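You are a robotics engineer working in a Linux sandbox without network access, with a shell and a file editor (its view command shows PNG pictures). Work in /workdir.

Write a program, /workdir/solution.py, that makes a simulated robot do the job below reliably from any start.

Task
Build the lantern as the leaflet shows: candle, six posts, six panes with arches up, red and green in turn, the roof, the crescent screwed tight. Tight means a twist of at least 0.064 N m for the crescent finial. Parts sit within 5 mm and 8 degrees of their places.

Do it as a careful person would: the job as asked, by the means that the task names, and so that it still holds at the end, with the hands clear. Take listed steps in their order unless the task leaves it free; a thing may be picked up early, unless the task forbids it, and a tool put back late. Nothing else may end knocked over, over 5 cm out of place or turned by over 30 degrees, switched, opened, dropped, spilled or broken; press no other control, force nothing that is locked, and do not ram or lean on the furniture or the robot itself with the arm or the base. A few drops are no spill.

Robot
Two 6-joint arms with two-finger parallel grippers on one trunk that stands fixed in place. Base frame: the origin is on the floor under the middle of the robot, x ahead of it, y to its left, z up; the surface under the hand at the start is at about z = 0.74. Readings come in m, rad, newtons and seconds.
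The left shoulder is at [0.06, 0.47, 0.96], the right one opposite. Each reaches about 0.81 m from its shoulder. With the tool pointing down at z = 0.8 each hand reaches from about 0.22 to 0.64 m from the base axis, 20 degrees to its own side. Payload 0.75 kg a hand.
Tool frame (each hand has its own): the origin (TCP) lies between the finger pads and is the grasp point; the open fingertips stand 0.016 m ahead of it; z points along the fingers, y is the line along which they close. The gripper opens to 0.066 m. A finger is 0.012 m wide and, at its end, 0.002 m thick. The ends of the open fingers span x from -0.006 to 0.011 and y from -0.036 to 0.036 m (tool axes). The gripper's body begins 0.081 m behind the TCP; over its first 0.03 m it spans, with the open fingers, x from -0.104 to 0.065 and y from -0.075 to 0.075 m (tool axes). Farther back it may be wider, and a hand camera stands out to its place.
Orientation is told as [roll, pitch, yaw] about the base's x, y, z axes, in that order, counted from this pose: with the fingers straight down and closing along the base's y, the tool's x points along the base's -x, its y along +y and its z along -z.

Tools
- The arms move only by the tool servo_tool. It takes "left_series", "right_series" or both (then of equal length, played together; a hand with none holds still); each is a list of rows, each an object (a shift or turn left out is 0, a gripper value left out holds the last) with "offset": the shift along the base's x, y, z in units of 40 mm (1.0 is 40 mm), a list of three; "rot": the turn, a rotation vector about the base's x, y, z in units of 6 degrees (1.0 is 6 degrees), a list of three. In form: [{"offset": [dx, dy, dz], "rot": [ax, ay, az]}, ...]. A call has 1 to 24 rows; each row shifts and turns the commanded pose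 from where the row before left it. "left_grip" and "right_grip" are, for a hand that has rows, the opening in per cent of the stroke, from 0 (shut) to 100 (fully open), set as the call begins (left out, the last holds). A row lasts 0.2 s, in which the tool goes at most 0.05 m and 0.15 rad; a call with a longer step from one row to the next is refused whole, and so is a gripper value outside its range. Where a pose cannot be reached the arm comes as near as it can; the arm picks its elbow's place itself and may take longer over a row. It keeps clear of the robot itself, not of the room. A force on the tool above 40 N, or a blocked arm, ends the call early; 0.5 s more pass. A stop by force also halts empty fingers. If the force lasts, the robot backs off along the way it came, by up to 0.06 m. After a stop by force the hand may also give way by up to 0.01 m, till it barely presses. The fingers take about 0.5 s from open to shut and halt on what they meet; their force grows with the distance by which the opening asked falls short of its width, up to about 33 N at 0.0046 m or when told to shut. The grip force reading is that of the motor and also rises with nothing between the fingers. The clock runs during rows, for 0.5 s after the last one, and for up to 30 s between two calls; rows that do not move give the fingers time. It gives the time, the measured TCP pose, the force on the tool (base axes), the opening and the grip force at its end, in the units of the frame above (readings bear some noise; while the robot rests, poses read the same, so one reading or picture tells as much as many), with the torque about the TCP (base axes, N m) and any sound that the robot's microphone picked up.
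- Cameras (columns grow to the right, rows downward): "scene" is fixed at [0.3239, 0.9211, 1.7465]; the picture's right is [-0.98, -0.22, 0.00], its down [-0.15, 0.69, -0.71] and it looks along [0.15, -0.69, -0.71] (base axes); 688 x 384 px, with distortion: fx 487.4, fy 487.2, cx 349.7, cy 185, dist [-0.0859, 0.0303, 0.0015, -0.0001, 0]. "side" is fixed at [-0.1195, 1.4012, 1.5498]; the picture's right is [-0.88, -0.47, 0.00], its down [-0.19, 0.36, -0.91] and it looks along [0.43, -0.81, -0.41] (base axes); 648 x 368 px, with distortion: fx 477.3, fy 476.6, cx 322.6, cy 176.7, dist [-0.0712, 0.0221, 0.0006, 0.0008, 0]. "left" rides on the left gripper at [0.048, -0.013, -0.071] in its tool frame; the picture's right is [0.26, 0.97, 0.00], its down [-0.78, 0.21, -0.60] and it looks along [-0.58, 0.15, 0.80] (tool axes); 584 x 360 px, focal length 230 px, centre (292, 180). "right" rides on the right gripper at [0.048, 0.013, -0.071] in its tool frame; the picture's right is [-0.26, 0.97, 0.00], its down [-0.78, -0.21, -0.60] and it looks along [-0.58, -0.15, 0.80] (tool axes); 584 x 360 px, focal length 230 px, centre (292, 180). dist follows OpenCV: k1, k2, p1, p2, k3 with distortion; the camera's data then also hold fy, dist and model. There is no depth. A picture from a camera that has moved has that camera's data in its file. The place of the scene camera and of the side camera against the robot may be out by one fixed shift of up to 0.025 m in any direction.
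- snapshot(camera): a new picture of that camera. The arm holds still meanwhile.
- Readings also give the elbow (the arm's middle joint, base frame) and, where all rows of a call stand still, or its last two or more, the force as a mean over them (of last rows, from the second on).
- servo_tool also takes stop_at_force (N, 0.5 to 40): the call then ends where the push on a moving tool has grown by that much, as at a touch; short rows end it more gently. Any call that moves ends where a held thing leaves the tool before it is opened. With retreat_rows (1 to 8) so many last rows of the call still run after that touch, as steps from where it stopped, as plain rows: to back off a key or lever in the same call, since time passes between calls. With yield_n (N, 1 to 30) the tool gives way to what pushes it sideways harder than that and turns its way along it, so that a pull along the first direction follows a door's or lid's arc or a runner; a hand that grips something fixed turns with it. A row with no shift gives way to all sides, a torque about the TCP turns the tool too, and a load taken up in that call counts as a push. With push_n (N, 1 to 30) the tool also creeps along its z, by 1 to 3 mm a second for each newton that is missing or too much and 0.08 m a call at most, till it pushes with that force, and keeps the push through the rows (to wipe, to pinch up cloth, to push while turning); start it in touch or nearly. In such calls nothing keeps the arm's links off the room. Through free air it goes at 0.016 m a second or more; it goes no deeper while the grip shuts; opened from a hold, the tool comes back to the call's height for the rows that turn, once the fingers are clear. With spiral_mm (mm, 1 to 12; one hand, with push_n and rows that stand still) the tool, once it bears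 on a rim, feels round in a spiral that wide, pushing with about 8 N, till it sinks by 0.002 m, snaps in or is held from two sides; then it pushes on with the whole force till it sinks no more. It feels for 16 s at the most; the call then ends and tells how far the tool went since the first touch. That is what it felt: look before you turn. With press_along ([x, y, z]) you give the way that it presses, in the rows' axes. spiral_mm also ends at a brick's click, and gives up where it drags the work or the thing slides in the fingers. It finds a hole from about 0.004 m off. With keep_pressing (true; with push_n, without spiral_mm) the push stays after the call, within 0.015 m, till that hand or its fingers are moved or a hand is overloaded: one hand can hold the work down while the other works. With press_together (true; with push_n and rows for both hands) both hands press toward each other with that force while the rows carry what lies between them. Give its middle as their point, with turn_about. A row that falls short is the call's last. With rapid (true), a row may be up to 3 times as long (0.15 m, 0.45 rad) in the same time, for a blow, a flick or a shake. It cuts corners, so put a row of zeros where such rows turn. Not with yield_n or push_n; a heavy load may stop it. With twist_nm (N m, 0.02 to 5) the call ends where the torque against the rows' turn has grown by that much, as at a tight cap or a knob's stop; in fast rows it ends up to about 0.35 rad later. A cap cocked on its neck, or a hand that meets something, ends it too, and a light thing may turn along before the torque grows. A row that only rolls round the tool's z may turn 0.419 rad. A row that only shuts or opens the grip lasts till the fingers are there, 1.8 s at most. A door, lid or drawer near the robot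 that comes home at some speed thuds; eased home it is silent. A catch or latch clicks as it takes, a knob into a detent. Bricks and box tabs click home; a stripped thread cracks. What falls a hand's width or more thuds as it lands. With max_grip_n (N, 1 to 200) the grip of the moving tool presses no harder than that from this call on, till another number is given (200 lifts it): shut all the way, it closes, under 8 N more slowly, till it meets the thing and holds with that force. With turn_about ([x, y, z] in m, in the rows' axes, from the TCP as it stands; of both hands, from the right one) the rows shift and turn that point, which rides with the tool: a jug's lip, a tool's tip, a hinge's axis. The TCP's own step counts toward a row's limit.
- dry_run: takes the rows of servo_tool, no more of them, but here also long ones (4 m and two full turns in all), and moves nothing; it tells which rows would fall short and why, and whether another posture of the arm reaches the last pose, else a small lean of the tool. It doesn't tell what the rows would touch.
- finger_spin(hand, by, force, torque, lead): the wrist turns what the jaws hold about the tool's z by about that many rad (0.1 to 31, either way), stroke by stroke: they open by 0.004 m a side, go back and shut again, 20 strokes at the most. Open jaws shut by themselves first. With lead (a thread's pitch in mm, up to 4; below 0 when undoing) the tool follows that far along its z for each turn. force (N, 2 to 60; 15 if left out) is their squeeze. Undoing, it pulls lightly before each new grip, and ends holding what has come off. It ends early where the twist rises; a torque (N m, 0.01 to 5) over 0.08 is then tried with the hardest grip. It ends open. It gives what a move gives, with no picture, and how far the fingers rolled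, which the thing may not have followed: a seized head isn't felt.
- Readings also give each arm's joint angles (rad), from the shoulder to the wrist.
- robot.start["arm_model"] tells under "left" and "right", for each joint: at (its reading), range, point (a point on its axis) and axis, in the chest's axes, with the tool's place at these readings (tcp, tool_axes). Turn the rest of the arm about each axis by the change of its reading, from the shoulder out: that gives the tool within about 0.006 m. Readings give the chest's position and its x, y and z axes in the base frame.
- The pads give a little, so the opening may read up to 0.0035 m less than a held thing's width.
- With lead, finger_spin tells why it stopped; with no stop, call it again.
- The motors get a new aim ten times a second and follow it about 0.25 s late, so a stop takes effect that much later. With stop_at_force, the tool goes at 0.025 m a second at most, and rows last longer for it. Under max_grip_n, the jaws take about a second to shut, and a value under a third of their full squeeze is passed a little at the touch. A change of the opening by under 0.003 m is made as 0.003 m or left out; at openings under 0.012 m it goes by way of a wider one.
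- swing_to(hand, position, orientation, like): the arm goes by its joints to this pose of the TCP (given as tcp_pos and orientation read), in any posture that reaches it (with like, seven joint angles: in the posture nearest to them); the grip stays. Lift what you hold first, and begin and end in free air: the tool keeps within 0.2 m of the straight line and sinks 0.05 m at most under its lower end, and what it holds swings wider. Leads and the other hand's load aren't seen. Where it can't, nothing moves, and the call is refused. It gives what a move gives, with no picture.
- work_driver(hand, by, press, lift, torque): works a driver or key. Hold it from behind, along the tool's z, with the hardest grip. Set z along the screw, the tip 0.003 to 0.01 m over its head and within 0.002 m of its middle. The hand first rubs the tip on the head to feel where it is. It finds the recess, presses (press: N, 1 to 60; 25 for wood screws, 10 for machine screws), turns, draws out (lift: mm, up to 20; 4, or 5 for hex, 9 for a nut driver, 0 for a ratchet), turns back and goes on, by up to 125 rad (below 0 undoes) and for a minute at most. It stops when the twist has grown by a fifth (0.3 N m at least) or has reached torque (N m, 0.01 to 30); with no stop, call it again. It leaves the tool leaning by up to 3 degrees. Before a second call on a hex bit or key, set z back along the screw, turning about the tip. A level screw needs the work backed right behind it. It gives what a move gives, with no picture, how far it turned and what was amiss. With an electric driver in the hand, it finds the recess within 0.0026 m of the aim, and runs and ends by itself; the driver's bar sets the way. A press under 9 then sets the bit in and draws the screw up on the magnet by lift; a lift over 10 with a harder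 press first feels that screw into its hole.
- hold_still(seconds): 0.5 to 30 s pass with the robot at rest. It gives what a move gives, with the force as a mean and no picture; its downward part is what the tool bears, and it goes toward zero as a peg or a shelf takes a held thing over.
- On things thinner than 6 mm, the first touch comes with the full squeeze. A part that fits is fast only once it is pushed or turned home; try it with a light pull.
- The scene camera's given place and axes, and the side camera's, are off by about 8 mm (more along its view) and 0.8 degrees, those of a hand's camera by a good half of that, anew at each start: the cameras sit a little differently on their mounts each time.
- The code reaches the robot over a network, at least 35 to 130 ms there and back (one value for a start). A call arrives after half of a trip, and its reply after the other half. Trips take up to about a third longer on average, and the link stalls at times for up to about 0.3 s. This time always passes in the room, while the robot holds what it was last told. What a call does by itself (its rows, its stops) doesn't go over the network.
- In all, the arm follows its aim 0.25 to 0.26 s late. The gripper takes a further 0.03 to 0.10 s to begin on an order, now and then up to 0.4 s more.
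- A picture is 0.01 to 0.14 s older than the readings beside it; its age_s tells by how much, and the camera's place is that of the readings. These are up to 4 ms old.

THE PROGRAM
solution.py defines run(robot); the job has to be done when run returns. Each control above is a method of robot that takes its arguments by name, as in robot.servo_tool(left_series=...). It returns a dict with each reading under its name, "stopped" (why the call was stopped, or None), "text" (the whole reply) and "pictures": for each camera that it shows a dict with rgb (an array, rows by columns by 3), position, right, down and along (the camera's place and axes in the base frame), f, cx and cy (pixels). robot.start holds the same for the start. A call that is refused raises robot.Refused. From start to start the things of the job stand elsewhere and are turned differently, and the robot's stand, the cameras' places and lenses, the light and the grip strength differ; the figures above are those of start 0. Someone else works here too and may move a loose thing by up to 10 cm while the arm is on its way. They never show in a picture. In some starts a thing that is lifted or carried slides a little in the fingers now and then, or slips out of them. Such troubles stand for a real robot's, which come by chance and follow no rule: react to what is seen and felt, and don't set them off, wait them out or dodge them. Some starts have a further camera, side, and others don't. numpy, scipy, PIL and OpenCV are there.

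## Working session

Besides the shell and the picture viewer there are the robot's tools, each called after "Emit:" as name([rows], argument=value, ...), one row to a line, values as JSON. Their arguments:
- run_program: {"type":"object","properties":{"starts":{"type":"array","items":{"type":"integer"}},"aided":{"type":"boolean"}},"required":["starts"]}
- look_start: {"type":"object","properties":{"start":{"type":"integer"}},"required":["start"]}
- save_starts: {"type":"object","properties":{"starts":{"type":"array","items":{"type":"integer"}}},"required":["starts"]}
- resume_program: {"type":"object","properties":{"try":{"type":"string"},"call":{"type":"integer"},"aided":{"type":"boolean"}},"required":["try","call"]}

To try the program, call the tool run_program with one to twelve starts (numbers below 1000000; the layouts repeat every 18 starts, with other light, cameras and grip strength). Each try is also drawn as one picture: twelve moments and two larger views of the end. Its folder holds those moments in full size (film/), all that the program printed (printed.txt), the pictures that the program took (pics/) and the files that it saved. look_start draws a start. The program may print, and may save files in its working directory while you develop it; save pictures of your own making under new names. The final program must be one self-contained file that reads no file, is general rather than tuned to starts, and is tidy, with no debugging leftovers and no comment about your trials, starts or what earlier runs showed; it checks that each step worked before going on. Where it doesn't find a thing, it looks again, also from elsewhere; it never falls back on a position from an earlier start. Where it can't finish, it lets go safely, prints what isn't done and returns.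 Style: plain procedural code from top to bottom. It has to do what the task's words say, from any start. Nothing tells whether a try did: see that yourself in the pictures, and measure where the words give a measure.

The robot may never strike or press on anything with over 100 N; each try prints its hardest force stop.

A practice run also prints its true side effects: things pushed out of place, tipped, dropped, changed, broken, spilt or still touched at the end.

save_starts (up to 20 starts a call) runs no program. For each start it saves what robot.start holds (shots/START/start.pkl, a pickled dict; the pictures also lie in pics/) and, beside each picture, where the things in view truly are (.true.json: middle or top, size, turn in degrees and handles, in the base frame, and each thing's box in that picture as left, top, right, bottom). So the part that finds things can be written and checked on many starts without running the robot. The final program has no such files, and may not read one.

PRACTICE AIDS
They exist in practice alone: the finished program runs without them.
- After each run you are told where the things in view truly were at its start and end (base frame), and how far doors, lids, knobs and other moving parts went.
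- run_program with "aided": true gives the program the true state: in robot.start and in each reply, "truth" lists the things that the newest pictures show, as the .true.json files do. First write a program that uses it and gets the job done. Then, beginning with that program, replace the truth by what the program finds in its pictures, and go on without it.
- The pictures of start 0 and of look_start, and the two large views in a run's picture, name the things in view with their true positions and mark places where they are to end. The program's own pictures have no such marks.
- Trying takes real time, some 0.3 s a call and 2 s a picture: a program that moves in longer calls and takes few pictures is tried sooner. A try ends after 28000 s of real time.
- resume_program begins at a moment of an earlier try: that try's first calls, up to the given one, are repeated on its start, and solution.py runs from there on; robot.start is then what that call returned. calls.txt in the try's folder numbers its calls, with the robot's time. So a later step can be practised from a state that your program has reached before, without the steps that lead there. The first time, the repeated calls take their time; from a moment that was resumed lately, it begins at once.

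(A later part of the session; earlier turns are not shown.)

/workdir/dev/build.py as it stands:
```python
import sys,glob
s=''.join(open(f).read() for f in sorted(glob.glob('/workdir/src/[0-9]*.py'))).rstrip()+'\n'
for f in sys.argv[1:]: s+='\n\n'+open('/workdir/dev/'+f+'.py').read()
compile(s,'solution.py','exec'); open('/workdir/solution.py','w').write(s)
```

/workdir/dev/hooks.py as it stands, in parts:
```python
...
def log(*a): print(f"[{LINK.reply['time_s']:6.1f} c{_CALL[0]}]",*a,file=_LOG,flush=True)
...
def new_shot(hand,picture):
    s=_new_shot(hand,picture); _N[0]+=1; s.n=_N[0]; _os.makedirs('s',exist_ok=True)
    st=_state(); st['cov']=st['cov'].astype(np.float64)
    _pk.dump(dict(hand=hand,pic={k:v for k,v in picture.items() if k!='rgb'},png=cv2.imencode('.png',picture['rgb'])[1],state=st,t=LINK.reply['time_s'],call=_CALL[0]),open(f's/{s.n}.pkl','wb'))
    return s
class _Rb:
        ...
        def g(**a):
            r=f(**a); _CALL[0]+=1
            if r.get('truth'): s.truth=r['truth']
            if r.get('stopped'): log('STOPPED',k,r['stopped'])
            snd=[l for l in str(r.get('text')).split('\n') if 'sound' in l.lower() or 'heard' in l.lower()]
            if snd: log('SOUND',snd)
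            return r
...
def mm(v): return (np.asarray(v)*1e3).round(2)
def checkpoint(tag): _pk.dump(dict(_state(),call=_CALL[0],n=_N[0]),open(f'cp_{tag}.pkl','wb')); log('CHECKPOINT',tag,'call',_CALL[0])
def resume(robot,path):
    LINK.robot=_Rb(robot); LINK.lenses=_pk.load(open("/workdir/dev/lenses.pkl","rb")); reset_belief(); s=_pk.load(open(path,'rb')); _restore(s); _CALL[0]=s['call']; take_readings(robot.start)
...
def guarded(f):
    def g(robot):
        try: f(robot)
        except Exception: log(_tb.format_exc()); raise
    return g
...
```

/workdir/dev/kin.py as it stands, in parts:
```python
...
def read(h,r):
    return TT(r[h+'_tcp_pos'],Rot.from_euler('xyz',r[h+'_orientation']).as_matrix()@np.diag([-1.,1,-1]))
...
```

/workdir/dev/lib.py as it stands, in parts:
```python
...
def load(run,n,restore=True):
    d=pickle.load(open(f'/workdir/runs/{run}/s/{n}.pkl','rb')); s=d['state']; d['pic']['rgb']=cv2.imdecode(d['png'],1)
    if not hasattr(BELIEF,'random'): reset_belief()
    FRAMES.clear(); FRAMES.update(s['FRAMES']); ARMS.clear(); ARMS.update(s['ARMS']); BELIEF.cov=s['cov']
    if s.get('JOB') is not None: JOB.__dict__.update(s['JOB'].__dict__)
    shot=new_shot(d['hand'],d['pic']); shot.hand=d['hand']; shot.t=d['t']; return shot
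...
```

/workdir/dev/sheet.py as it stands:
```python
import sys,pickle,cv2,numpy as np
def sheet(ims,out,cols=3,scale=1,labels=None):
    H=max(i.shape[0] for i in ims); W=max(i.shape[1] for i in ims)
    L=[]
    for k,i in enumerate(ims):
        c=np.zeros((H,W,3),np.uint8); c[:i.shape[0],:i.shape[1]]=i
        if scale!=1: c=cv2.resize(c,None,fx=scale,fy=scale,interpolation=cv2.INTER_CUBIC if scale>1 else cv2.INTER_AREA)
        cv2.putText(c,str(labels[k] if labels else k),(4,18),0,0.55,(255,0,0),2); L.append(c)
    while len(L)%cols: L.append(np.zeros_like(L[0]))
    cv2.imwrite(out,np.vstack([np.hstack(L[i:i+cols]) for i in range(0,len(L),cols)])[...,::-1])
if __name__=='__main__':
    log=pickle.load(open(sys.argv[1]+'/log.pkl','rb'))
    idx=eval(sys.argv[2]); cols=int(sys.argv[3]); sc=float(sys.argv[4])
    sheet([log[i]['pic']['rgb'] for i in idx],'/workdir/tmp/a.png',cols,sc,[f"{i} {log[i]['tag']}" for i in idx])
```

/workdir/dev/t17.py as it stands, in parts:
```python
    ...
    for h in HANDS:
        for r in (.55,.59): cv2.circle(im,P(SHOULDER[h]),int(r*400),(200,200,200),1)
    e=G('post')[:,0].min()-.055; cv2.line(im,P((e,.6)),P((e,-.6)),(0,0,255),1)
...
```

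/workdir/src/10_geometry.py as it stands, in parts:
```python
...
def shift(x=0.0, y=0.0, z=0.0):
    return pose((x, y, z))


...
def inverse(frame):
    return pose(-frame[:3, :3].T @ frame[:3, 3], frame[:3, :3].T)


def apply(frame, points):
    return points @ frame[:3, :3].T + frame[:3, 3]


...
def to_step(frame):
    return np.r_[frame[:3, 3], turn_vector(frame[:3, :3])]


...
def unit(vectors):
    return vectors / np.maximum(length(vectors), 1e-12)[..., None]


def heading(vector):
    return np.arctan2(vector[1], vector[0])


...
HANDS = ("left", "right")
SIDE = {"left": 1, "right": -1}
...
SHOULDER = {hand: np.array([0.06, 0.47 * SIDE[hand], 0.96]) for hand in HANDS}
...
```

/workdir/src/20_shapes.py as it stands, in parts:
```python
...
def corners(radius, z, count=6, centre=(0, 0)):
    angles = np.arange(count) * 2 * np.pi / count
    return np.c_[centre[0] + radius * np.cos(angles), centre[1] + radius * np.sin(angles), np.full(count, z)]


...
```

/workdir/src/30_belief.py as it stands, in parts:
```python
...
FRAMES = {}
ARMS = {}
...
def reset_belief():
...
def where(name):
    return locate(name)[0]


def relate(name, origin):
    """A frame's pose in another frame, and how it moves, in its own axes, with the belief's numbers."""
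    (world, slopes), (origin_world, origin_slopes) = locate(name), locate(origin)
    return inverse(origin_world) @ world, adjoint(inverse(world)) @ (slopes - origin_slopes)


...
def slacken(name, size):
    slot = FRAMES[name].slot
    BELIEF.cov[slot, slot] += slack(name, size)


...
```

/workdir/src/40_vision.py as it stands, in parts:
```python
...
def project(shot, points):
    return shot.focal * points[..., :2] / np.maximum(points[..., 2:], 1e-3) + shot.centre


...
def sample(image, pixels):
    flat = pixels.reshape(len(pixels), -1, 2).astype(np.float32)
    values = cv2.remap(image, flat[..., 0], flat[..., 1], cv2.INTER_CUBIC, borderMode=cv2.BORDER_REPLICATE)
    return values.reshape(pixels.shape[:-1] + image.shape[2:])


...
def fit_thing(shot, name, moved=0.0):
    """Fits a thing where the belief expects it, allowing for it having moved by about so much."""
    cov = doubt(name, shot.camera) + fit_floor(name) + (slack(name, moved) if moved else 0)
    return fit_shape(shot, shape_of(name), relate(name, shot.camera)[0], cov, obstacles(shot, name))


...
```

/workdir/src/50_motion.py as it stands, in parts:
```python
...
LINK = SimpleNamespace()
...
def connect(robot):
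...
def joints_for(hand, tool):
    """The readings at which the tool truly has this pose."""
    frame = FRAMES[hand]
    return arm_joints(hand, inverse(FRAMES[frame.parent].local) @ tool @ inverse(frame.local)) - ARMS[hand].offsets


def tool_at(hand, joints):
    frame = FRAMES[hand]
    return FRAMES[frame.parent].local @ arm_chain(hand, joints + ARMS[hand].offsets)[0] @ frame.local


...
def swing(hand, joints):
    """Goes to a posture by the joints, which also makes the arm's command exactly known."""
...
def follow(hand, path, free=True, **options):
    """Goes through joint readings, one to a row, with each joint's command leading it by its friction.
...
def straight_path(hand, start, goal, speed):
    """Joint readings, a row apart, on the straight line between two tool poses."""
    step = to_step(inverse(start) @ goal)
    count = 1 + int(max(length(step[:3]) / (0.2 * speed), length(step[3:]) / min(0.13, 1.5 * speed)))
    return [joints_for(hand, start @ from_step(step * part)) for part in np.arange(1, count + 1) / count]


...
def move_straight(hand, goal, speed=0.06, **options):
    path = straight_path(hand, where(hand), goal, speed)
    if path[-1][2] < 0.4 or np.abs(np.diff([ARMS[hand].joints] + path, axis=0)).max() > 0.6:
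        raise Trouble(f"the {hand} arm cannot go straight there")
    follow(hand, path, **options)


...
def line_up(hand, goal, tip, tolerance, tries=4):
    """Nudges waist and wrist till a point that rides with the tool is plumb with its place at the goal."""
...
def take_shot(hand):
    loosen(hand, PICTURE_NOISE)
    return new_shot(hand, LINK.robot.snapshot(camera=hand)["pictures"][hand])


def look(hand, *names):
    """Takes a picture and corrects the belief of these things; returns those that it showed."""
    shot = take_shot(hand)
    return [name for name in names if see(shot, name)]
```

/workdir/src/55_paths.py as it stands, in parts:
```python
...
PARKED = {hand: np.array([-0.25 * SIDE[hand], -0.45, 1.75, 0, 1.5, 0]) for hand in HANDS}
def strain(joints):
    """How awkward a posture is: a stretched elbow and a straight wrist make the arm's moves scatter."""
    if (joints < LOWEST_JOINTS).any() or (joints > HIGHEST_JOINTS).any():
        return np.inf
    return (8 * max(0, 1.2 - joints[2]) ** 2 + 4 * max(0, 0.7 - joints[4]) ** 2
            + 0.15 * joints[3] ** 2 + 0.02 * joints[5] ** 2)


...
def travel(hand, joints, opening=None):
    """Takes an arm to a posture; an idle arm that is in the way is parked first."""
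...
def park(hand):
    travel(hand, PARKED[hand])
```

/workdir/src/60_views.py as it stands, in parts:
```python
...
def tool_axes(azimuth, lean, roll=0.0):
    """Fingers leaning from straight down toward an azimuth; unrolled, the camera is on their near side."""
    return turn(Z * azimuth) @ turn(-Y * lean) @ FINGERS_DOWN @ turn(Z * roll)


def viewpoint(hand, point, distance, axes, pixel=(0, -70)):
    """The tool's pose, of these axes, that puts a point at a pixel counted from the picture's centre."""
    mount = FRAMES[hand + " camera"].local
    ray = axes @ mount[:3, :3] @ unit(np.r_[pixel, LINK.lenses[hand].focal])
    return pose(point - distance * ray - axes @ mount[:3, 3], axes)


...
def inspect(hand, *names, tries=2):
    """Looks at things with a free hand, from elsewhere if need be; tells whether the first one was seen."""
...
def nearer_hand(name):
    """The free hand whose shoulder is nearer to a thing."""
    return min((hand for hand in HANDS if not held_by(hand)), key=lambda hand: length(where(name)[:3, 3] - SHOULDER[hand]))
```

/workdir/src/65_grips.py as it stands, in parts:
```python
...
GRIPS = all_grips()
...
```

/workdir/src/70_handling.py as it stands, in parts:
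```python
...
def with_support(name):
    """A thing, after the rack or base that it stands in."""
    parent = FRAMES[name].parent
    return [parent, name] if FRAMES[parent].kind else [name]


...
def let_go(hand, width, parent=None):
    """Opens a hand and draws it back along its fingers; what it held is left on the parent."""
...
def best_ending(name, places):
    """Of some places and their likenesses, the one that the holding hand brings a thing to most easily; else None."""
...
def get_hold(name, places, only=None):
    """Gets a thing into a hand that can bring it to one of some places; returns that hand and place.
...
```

View /tmp/s.png

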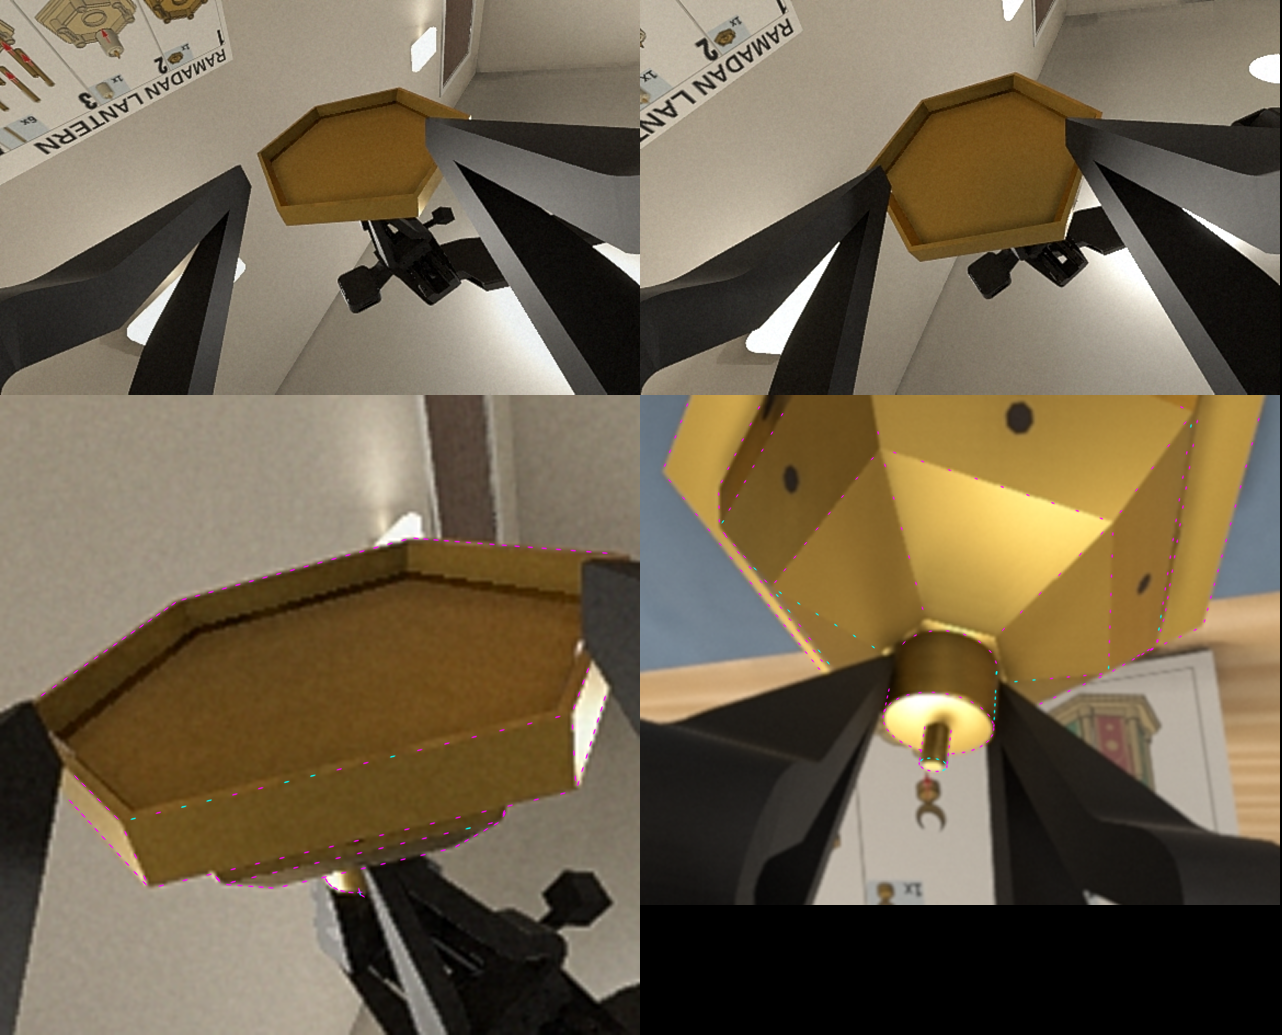

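```bash
cd /workdir; cat > dev/t22.py <<'EOF'
exec(open('/workdir/dev/lib.py').read())
for n in (5,6,7):
    shot=load('021_start3',n); f=fit_thing(shot,'roof'); T=f.seen; g=shot.image.mean(2); G=np.hypot(cv2.Sobel(g,-1,1,0),cv2.Sobel(g,-1,0,1))
    def hexa(r,z): c=corners(r,z); return np.vstack([np.linspace(a,b,30)[3:-3] for a,b in zip(c,np.roll(c,-1,0))])
    eye=inverse(T)[:3,3]; far=lambda P:(P[:,:2]@unit(eye[:2]))<-.02; near=lambda P:(P[:,:2]@unit(eye[:2]))>.02
    sc=lambda P:sample(G,project(shot,apply(T,P))[None]).mean()
    print(n,'rim near',[(r,round(float(sc((P:=hexa(r/1e3,0))[near(P)])),2)) for r in np.arange(77,86,1.)])
    print(n,'depth far',[(z,round(float(sample(g,project(shot,apply(T,(P:=hexa(.0815,z/1e3))[far(P)]))[None]).mean()),3)) for z in range(7,17)])
EOF
python3 dev/t22.py | sed 's/np.float64//g'
cat > dev/e10.py <<'EOF'
def find(n):
    slacken(n,.001); L=with_support(n)[::-1]; log('find',n,inspect(nearer_hand(n),*L))
def rel(n,goal,s='base'): return mm(to_step(inverse(goal)@relate(n,s)[0]))
def run(robot):
    resume(robot,'/workdir/runs/021_start3/cp_r.pkl'); n='roof'; h='left'; o='right'; seat=shift(z=.117)
    _,goal=best_ending(n,[where('base')@seat]); goal=inverse(where('base'))@goal
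    T=lambda z:where('base')@goal@shift(z=z)@inverse(FRAMES[n].local)
    travel(h,joints_for(h,T(.03))); look(h,n,'base'); inspect(o,'base',n); move_straight(h,T(.018)); look(o,'base',n); line_up(h,T(.018),FRAMES[n].local[:3,3],.0007,3); log('hover',rel(n,goal),ARMS[h].joints)
    last=where(h)
    for z in (.008,.003,-.002,-.006,-.009):
        follow(h,straight_path(h,last,T(z),.03),free=False); last=T(z); log(mm(z),rel(n,goal),LINK.reply[h+'_ft_force'])
    slacken(n,.001); look(o,'base',n); log('seen',rel(n,goal)); follow(h,[ARMS[h].joints],free=False); let_go(h,.0252,'base'); slacken(n,.002); look(o,'base',n); look(h,n); log('left',rel(n,goal))
    checkpoint('s'); n='crescent'; seat=shift(z=.078)
    axial=[i for i,g in enumerate(GRIPS[n]) if g.tool[2,2]<-.999]; log(axial)
    h,goal=get_hold(n,[where('roof')@seat],{k:axial for k in HANDS}); log(h,mm(to_step(inverse(FRAMES[n].local)))); checkpoint('t')
run=guarded(run)
EOF
python3 dev/build.py hooks e10
```

```text
5 rim near [((77.0), 0.07), ((78.0), 0.07), ((79.0), 0.06), ((80.0), 0.13), ((81.0), 0.3), ((82.0), 0.17), ((83.0), 0.06), ((84.0), 0.22), ((85.0), 0.23)]
5 depth far [(7, 0.425), (8, 0.421), (9, 0.42), (10, 0.408), (11, 0.353), (12, 0.308), (13, 0.296), (14, 0.33), (15, 0.391), (16, 0.434)]
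6 rim near [((77.0), 0.1), ((78.0), 0.11), ((79.0), 0.09), ((80.0), 0.13), ((81.0), 0.38), ((82.0), 0.14), ((83.0), 0.09), ((84.0), 0.26), ((85.0), 0.26)]
6 depth far [(7, 0.432), (8, 0.43), (9, 0.427), (10, 0.424), (11, 0.42), (12, 0.383), (13, 0.336), (14, 0.307), (15, 0.316), (16, 0.364)]
7 rim near [((77.0), 0.08), ((78.0), 0.07), ((79.0), 0.14), ((80.0), 0.25), ((81.0), 0.26), ((82.0), 0.25), ((83.0), 0.14), ((84.0), 0.26), ((85.0), 0.29)]
7 depth far [(7, 0.446), (8, 0.441), (9, 0.44), (10, 0.401), (11, 0.306), (12, 0.251), (13, 0.3), (14, 0.392), (15, 0.452), (16, 0.462)]
```

Emit:
resume_program(try="021_start3", call=244)

```text
start 3: the program crashed; ended at 304 s after 19 calls; force stops 0; side effects: none; picture: runs/022_start3/film.png
truly, at the start (base frame, m): lantern base middle [0.483, -0.008, 0.768], turned -91.0 degrees; battery candle middle [0.309, 0.048, 0.785], turned 37.0 degrees; brass post middle [0.312, 0.284, 0.817], turned -91.0 degrees; red pane middle [0.339, -0.203, 0.816], turned -91.0 degrees; brass post middle [0.311, 0.224, 0.817], turned -91.0 degrees; green pane middle [0.414, -0.204, 0.816], turned -91.0 degrees; brass post middle [0.31, 0.164, 0.817], turned -91.0 degrees; red pane middle [0.489, -0.205, 0.816], turned -91.0 degrees; brass post middle [0.372, 0.284, 0.817], turned -91.0 degrees; green pane middle [0.338, -0.288, 0.816], turned -91.0 degrees; brass post middle [0.371, 0.224, 0.817], turned -91.0 degrees; red pane middle [0.413, -0.289, 0.816], turned -91.0 degrees; brass post middle [0.37, 0.164, 0.817], turned -91.0 degrees; green pane middle [0.488, -0.29, 0.816], turned -91.0 degrees; lantern roof middle [0.544, 0.173, 0.796], turned -180.0 degrees; crescent finial middle [0.412, -0.135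, 0.761], turned 14.0 degrees
truly, at the end (base frame, m): lantern base middle [0.37, 0.008, 0.768], turned -88.0 degrees; battery candle middle [0.369, 0.009, 0.799], turned 40.0 degrees; brass post middle [0.368, 0.076, 0.822], turned -124.0 degrees; red pane middle [0.337, -0.203, 0.816], turned -91.0 degrees; brass post middle [0.31, 0.04, 0.822], turned -124.0 degrees; green pane middle [0.412, -0.204, 0.816], turned -91.0 degrees; brass post middle [0.312, -0.028, 0.821], turned -124.0 degrees; red pane middle [0.488, -0.205, 0.816], turned -91.0 degrees; brass post middle [0.427, 0.045, 0.822], turned -124.0 degrees; green pane middle [0.336, -0.288, 0.816], turned -91.0 degrees; brass post middle [0.43, -0.024, 0.821], turned -124.0 degrees; red pane middle [0.411, -0.289, 0.816], turned -91.0 degrees; brass post middle [0.373, -0.06, 0.821], turned -125.0 degrees; green pane middle [0.487, -0.29, 0.816], turned -91.0 degrees; lantern roof middle [0.371, 0.007, 0.911], turned 152.0 degrees; crescent finial middle [0.41, -0.134, 0.761], turned 14.0 degrees
Traceback (most recent call last):
  File "solution.py", line 1430, in g
    try: f(robot)
         ~^^^^^^^
  File "solution.py", line 1461, in run
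    h,goal=get_hold(n,[where('roof')@seat],{k:axial for k in HANDS}); log(h,mm(to_step(inverse(FRAMES[n].local)))); checkpoint('t')
           ~~~~~~~~^^^^^^^^^^^^^^^^^^^^^^^^^^^^^^^^^^^^^^^^^^^^^^^^^
  File "solution.py", line 1361, in get_hold
    pick_up(name, endings)
    ~~~~~~~^^^^^^^^^^^^^^^
  File "solution.py", line 1310, in pick_up
    hand, grip, width = choose_grip(name, endings)
                        ~~~~~~~~~~~^^^^^^^^^^^^^^^
  File "solution.py", line 1238, in choose_grip
    raise Trouble(f"no grip on the {kind} is within reach")
<run_path>.Trouble: no grip on the crescent is within reach
```

```bash
cd /workdir; cat runs/022_start3/log.txt | cut -c8- | tr -s ' ' | sed 's/np.float64//g'
```

```text
 c246] shot 1 left roof 0.61/242/s1.0
 c246] shot 1 left base none
 c248] shot 2 right roof 0.74/191/s3.7
 c248] shot 2 right base 0.75/292/s2.9
 c250] shot 3 right base 0.75/292/s1.3
 c250] shot 3 right roof 0.74/221/s1.1
 c250] hover [ 0.36 -0.3 16.37 -0.29 0.11 1.04] [-0.98 0.45 1.3 0. 0.99 0.01]
 c251] 8.0 [ 0.38 -0.1 7.3 -0.31 0.08 1.05] [0.1, -1.8, 2.0]
 c252] 3.0 [-0.52 -0.3 2.2 -0.25 0.05 -1.98] [0.2, -2.3, 2.5]
 c253] -2.0 [ 0.21 -0.61 -1.98 -1.26 -1.71 0.02] [1.9, -0.8, 1.9]
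 c254] -6.0 [-1.89 1.26 -2.2 5.64 7.01 2.34] [2.5, -3.2, 7.7]
 c255] -9.0 [-3.18 2.14 -2.3 8.97 13.13 4.4 ] [4.8, -6.1, 11.0]
 c256] shot 4 right base 0.76/291/s1.7
 c256] shot 4 right roof 0.74/212/s1.1
 c256] seen [-2.53 1.9 -2.51 2.83 2.57 3.18]
 c260] shot 5 right base 0.75/292/s1.4
 c260] shot 5 right roof 0.76/229/s4.1
 c261] shot 6 left roof 0.68/298/s1.9
 c261] left [-0.92 0.33 -2.5 2.07 2.45 -7.87]
 c261] CHECKPOINT s call 261
 c261] [15, 46, 77, 108, 139, 170, 201]
 c261] endings crescent {'left': [], 'right': []}
 c263] shot 7 right crescent 0.81/96/s1.6
 c263] find crescent True
 c263] Traceback (most recent call last):
"solution.py", line 1430, in g
: f(robot)
 ~^^^^^^^
"solution.py", line 1461, in run
oal=get_hold(n,[where('roof')@seat],{k:axial for k in HANDS}); log(h,mm(to_step(inverse(FRAMES[n].local)))); checkpoint('t')
 ~~~~~~~~^^^^^^^^^^^^^^^^^^^^^^^^^^^^^^^^^^^^^^^^^^^^^^^^^
"solution.py", line 1361, in get_hold
k_up(name, endings)
~~~~^^^^^^^^^^^^^^^
"solution.py", line 1310, in pick_up
d, grip, width = choose_grip(name, endings)
 ~~~~~~~~~~~^^^^^^^^^^^^^^^
"solution.py", line 1238, in choose_grip
se Trouble(f"no grip on the {kind} is within reach")
th>.Trouble: no grip on the crescent is within reach
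```

```bash
cd /workdir; sed -i 's/for r in (.55,.59)/for r in (.52,)/; /^s=pickle/,$d' dev/t17.py; python3 dev/t17.py; python3 -c "
import cv2; im=cv2.imread('/tmp/lay.png'); T=[im[r*225:r*225+225,c*420:c*420+420][:, 30:400] for r in range(6) for c in range(3)]
import numpy as np
for i,t in enumerate(T): T[i]=t.copy(); T[i][:20,:150]=255; cv2.putText(T[i],str(i),(3,14),0,.5,(0,0,0),1)
T+=[T[0]*0+255]*2; cv2.imwrite('/tmp/lay.png',np.vstack([np.hstack(T[i:i+4]) for i in range(0,20,4)]))"
```

```text
(no output)
```

View /tmp/lay.png

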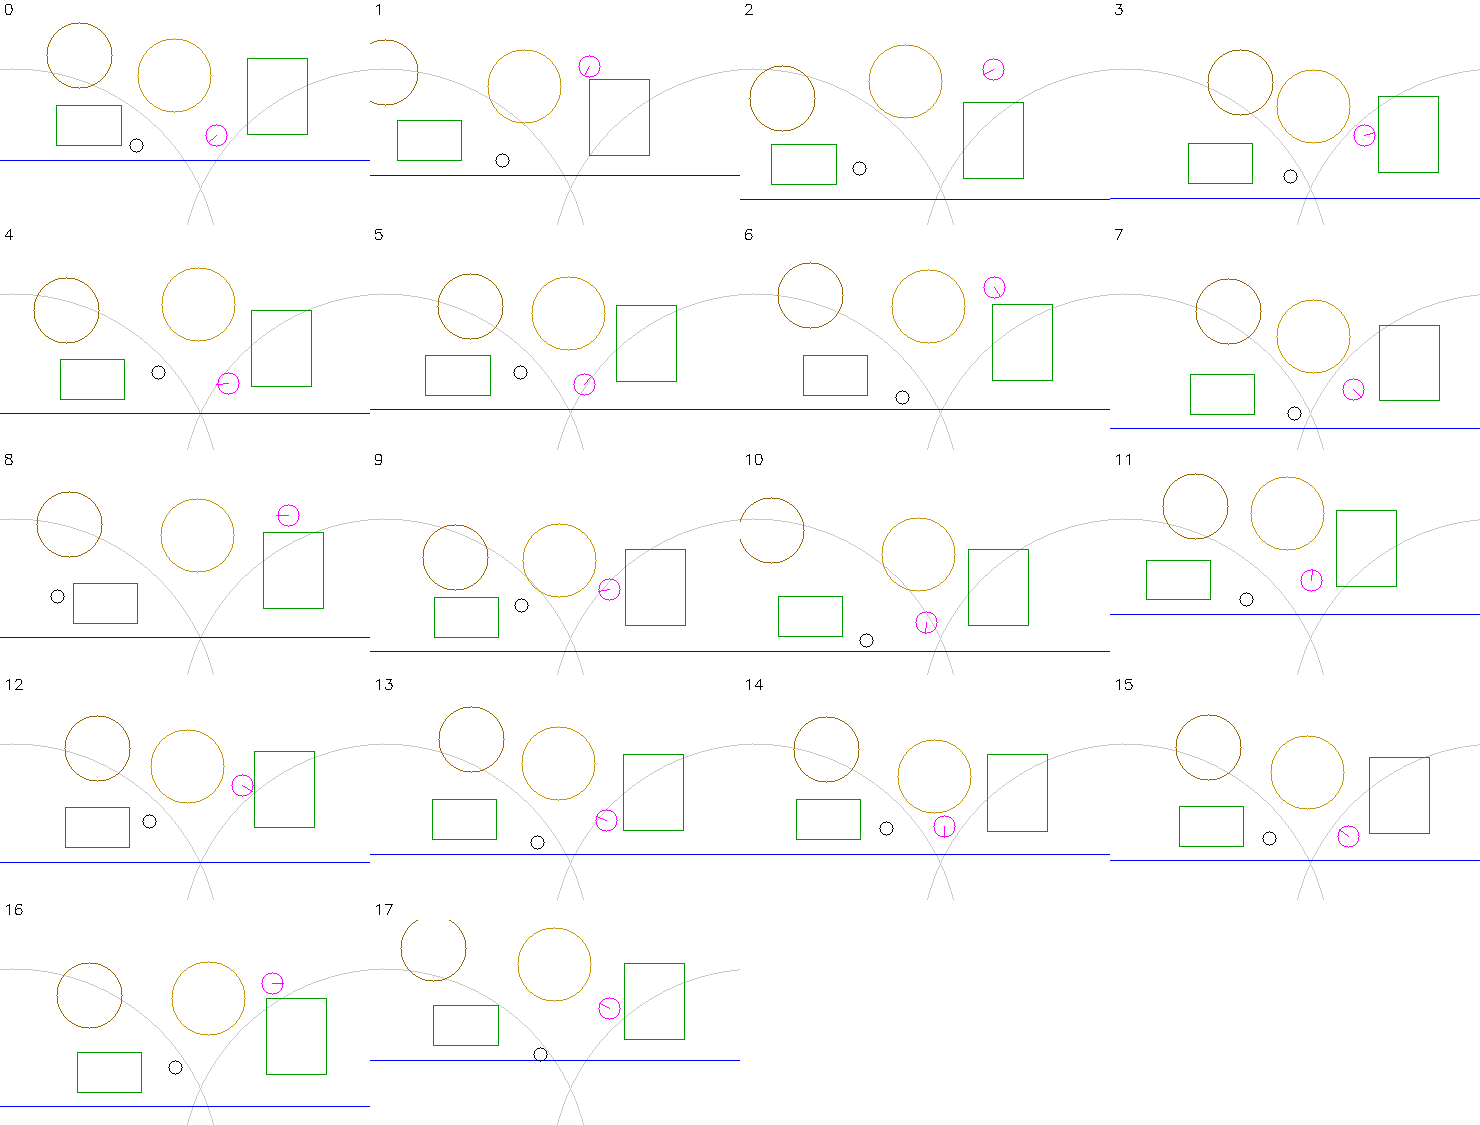

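```bash
cd /workdir; cat > dev/e11.py <<'EOF'
OVERVIEWS = [(0.48, 0.05, 0.38, 0.3, 0), (0.50, 0.05, 0.34, 0.5, 1.3), (0.42, 0.1, 0.36, 0.4, 2.6),
             (0.44, 0.25, 0.38, 0.1, 0), (0.50, 0.12, 0.34, 0.5, -1.3), (0.56, 0.22, 0.37, 0.45, 0)]
def overview(hand,x,y,distance,lean,roll):
    point=np.array([x,y*SIDE[hand],where('mat')[2,3]])
    return joints_for(hand,viewpoint(hand,point,distance,tool_axes(heading(point-SHOULDER[hand]),lean,roll*SIDE[hand])))
def run(robot):
    connect(_Rb(robot))
    for h in HANDS: swing(h,PARKED[h])
    for h in HANDS:
        for v in OVERVIEWS: travel(h,overview(h,*v)); take_shot(h)
        park(h)
    p=robot.snapshot(camera='scene')
run=guarded(run)
EOF
cat > dev/t23.py <<'EOF'
exec(open('/workdir/dev/lib.py').read()); exec(open('dev/e11.py').read().split('def run')[0]); reset_belief()
for h in ('left',):
    ARMS[h].joints=PARKED[h]; LINK.lenses={h:SimpleNamespace(focal=230)}; print(tool_at(h,PARKED[h])[:3,3])
    for v in OVERVIEWS: q=overview(h,*v); print(q,tool_at(h,q)[:3,3],strain(q))
EOF
python3 dev/t23.py; python3 dev/build.py hooks e11
```

```text
[0.3308 0.4009 1.1483]
[-0.8386  0.0817  1.6899  0.0179  1.0705 -0.0594] [0.3546 0.147  1.0035] 0.00011880694378938879
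[-0.6093  0.1152  1.871  -0.1187  0.6638  1.5281] [0.4315 0.193  0.9548] 0.05404764902711202
[-0.6644  0.0943  1.6468 -0.062   1.0045  2.7575] [0.4163 0.1777 1.0182] 0.15265219832912413
[-0.5886 -0.1387  1.8332  0.0065  1.3474 -0.0649] [0.3398 0.2848 1.0297] 9.065647827578285e-05
[-0.8575  0.0466  1.9047  0.1374  0.7022 -1.5684] [0.3655 0.1439 0.9702] 0.052029227368926116
[-0.5308 -0.1646  2.1318  0.044   0.7257 -0.0935] [0.385  0.286  0.9701] 0.00046540663510770517
```

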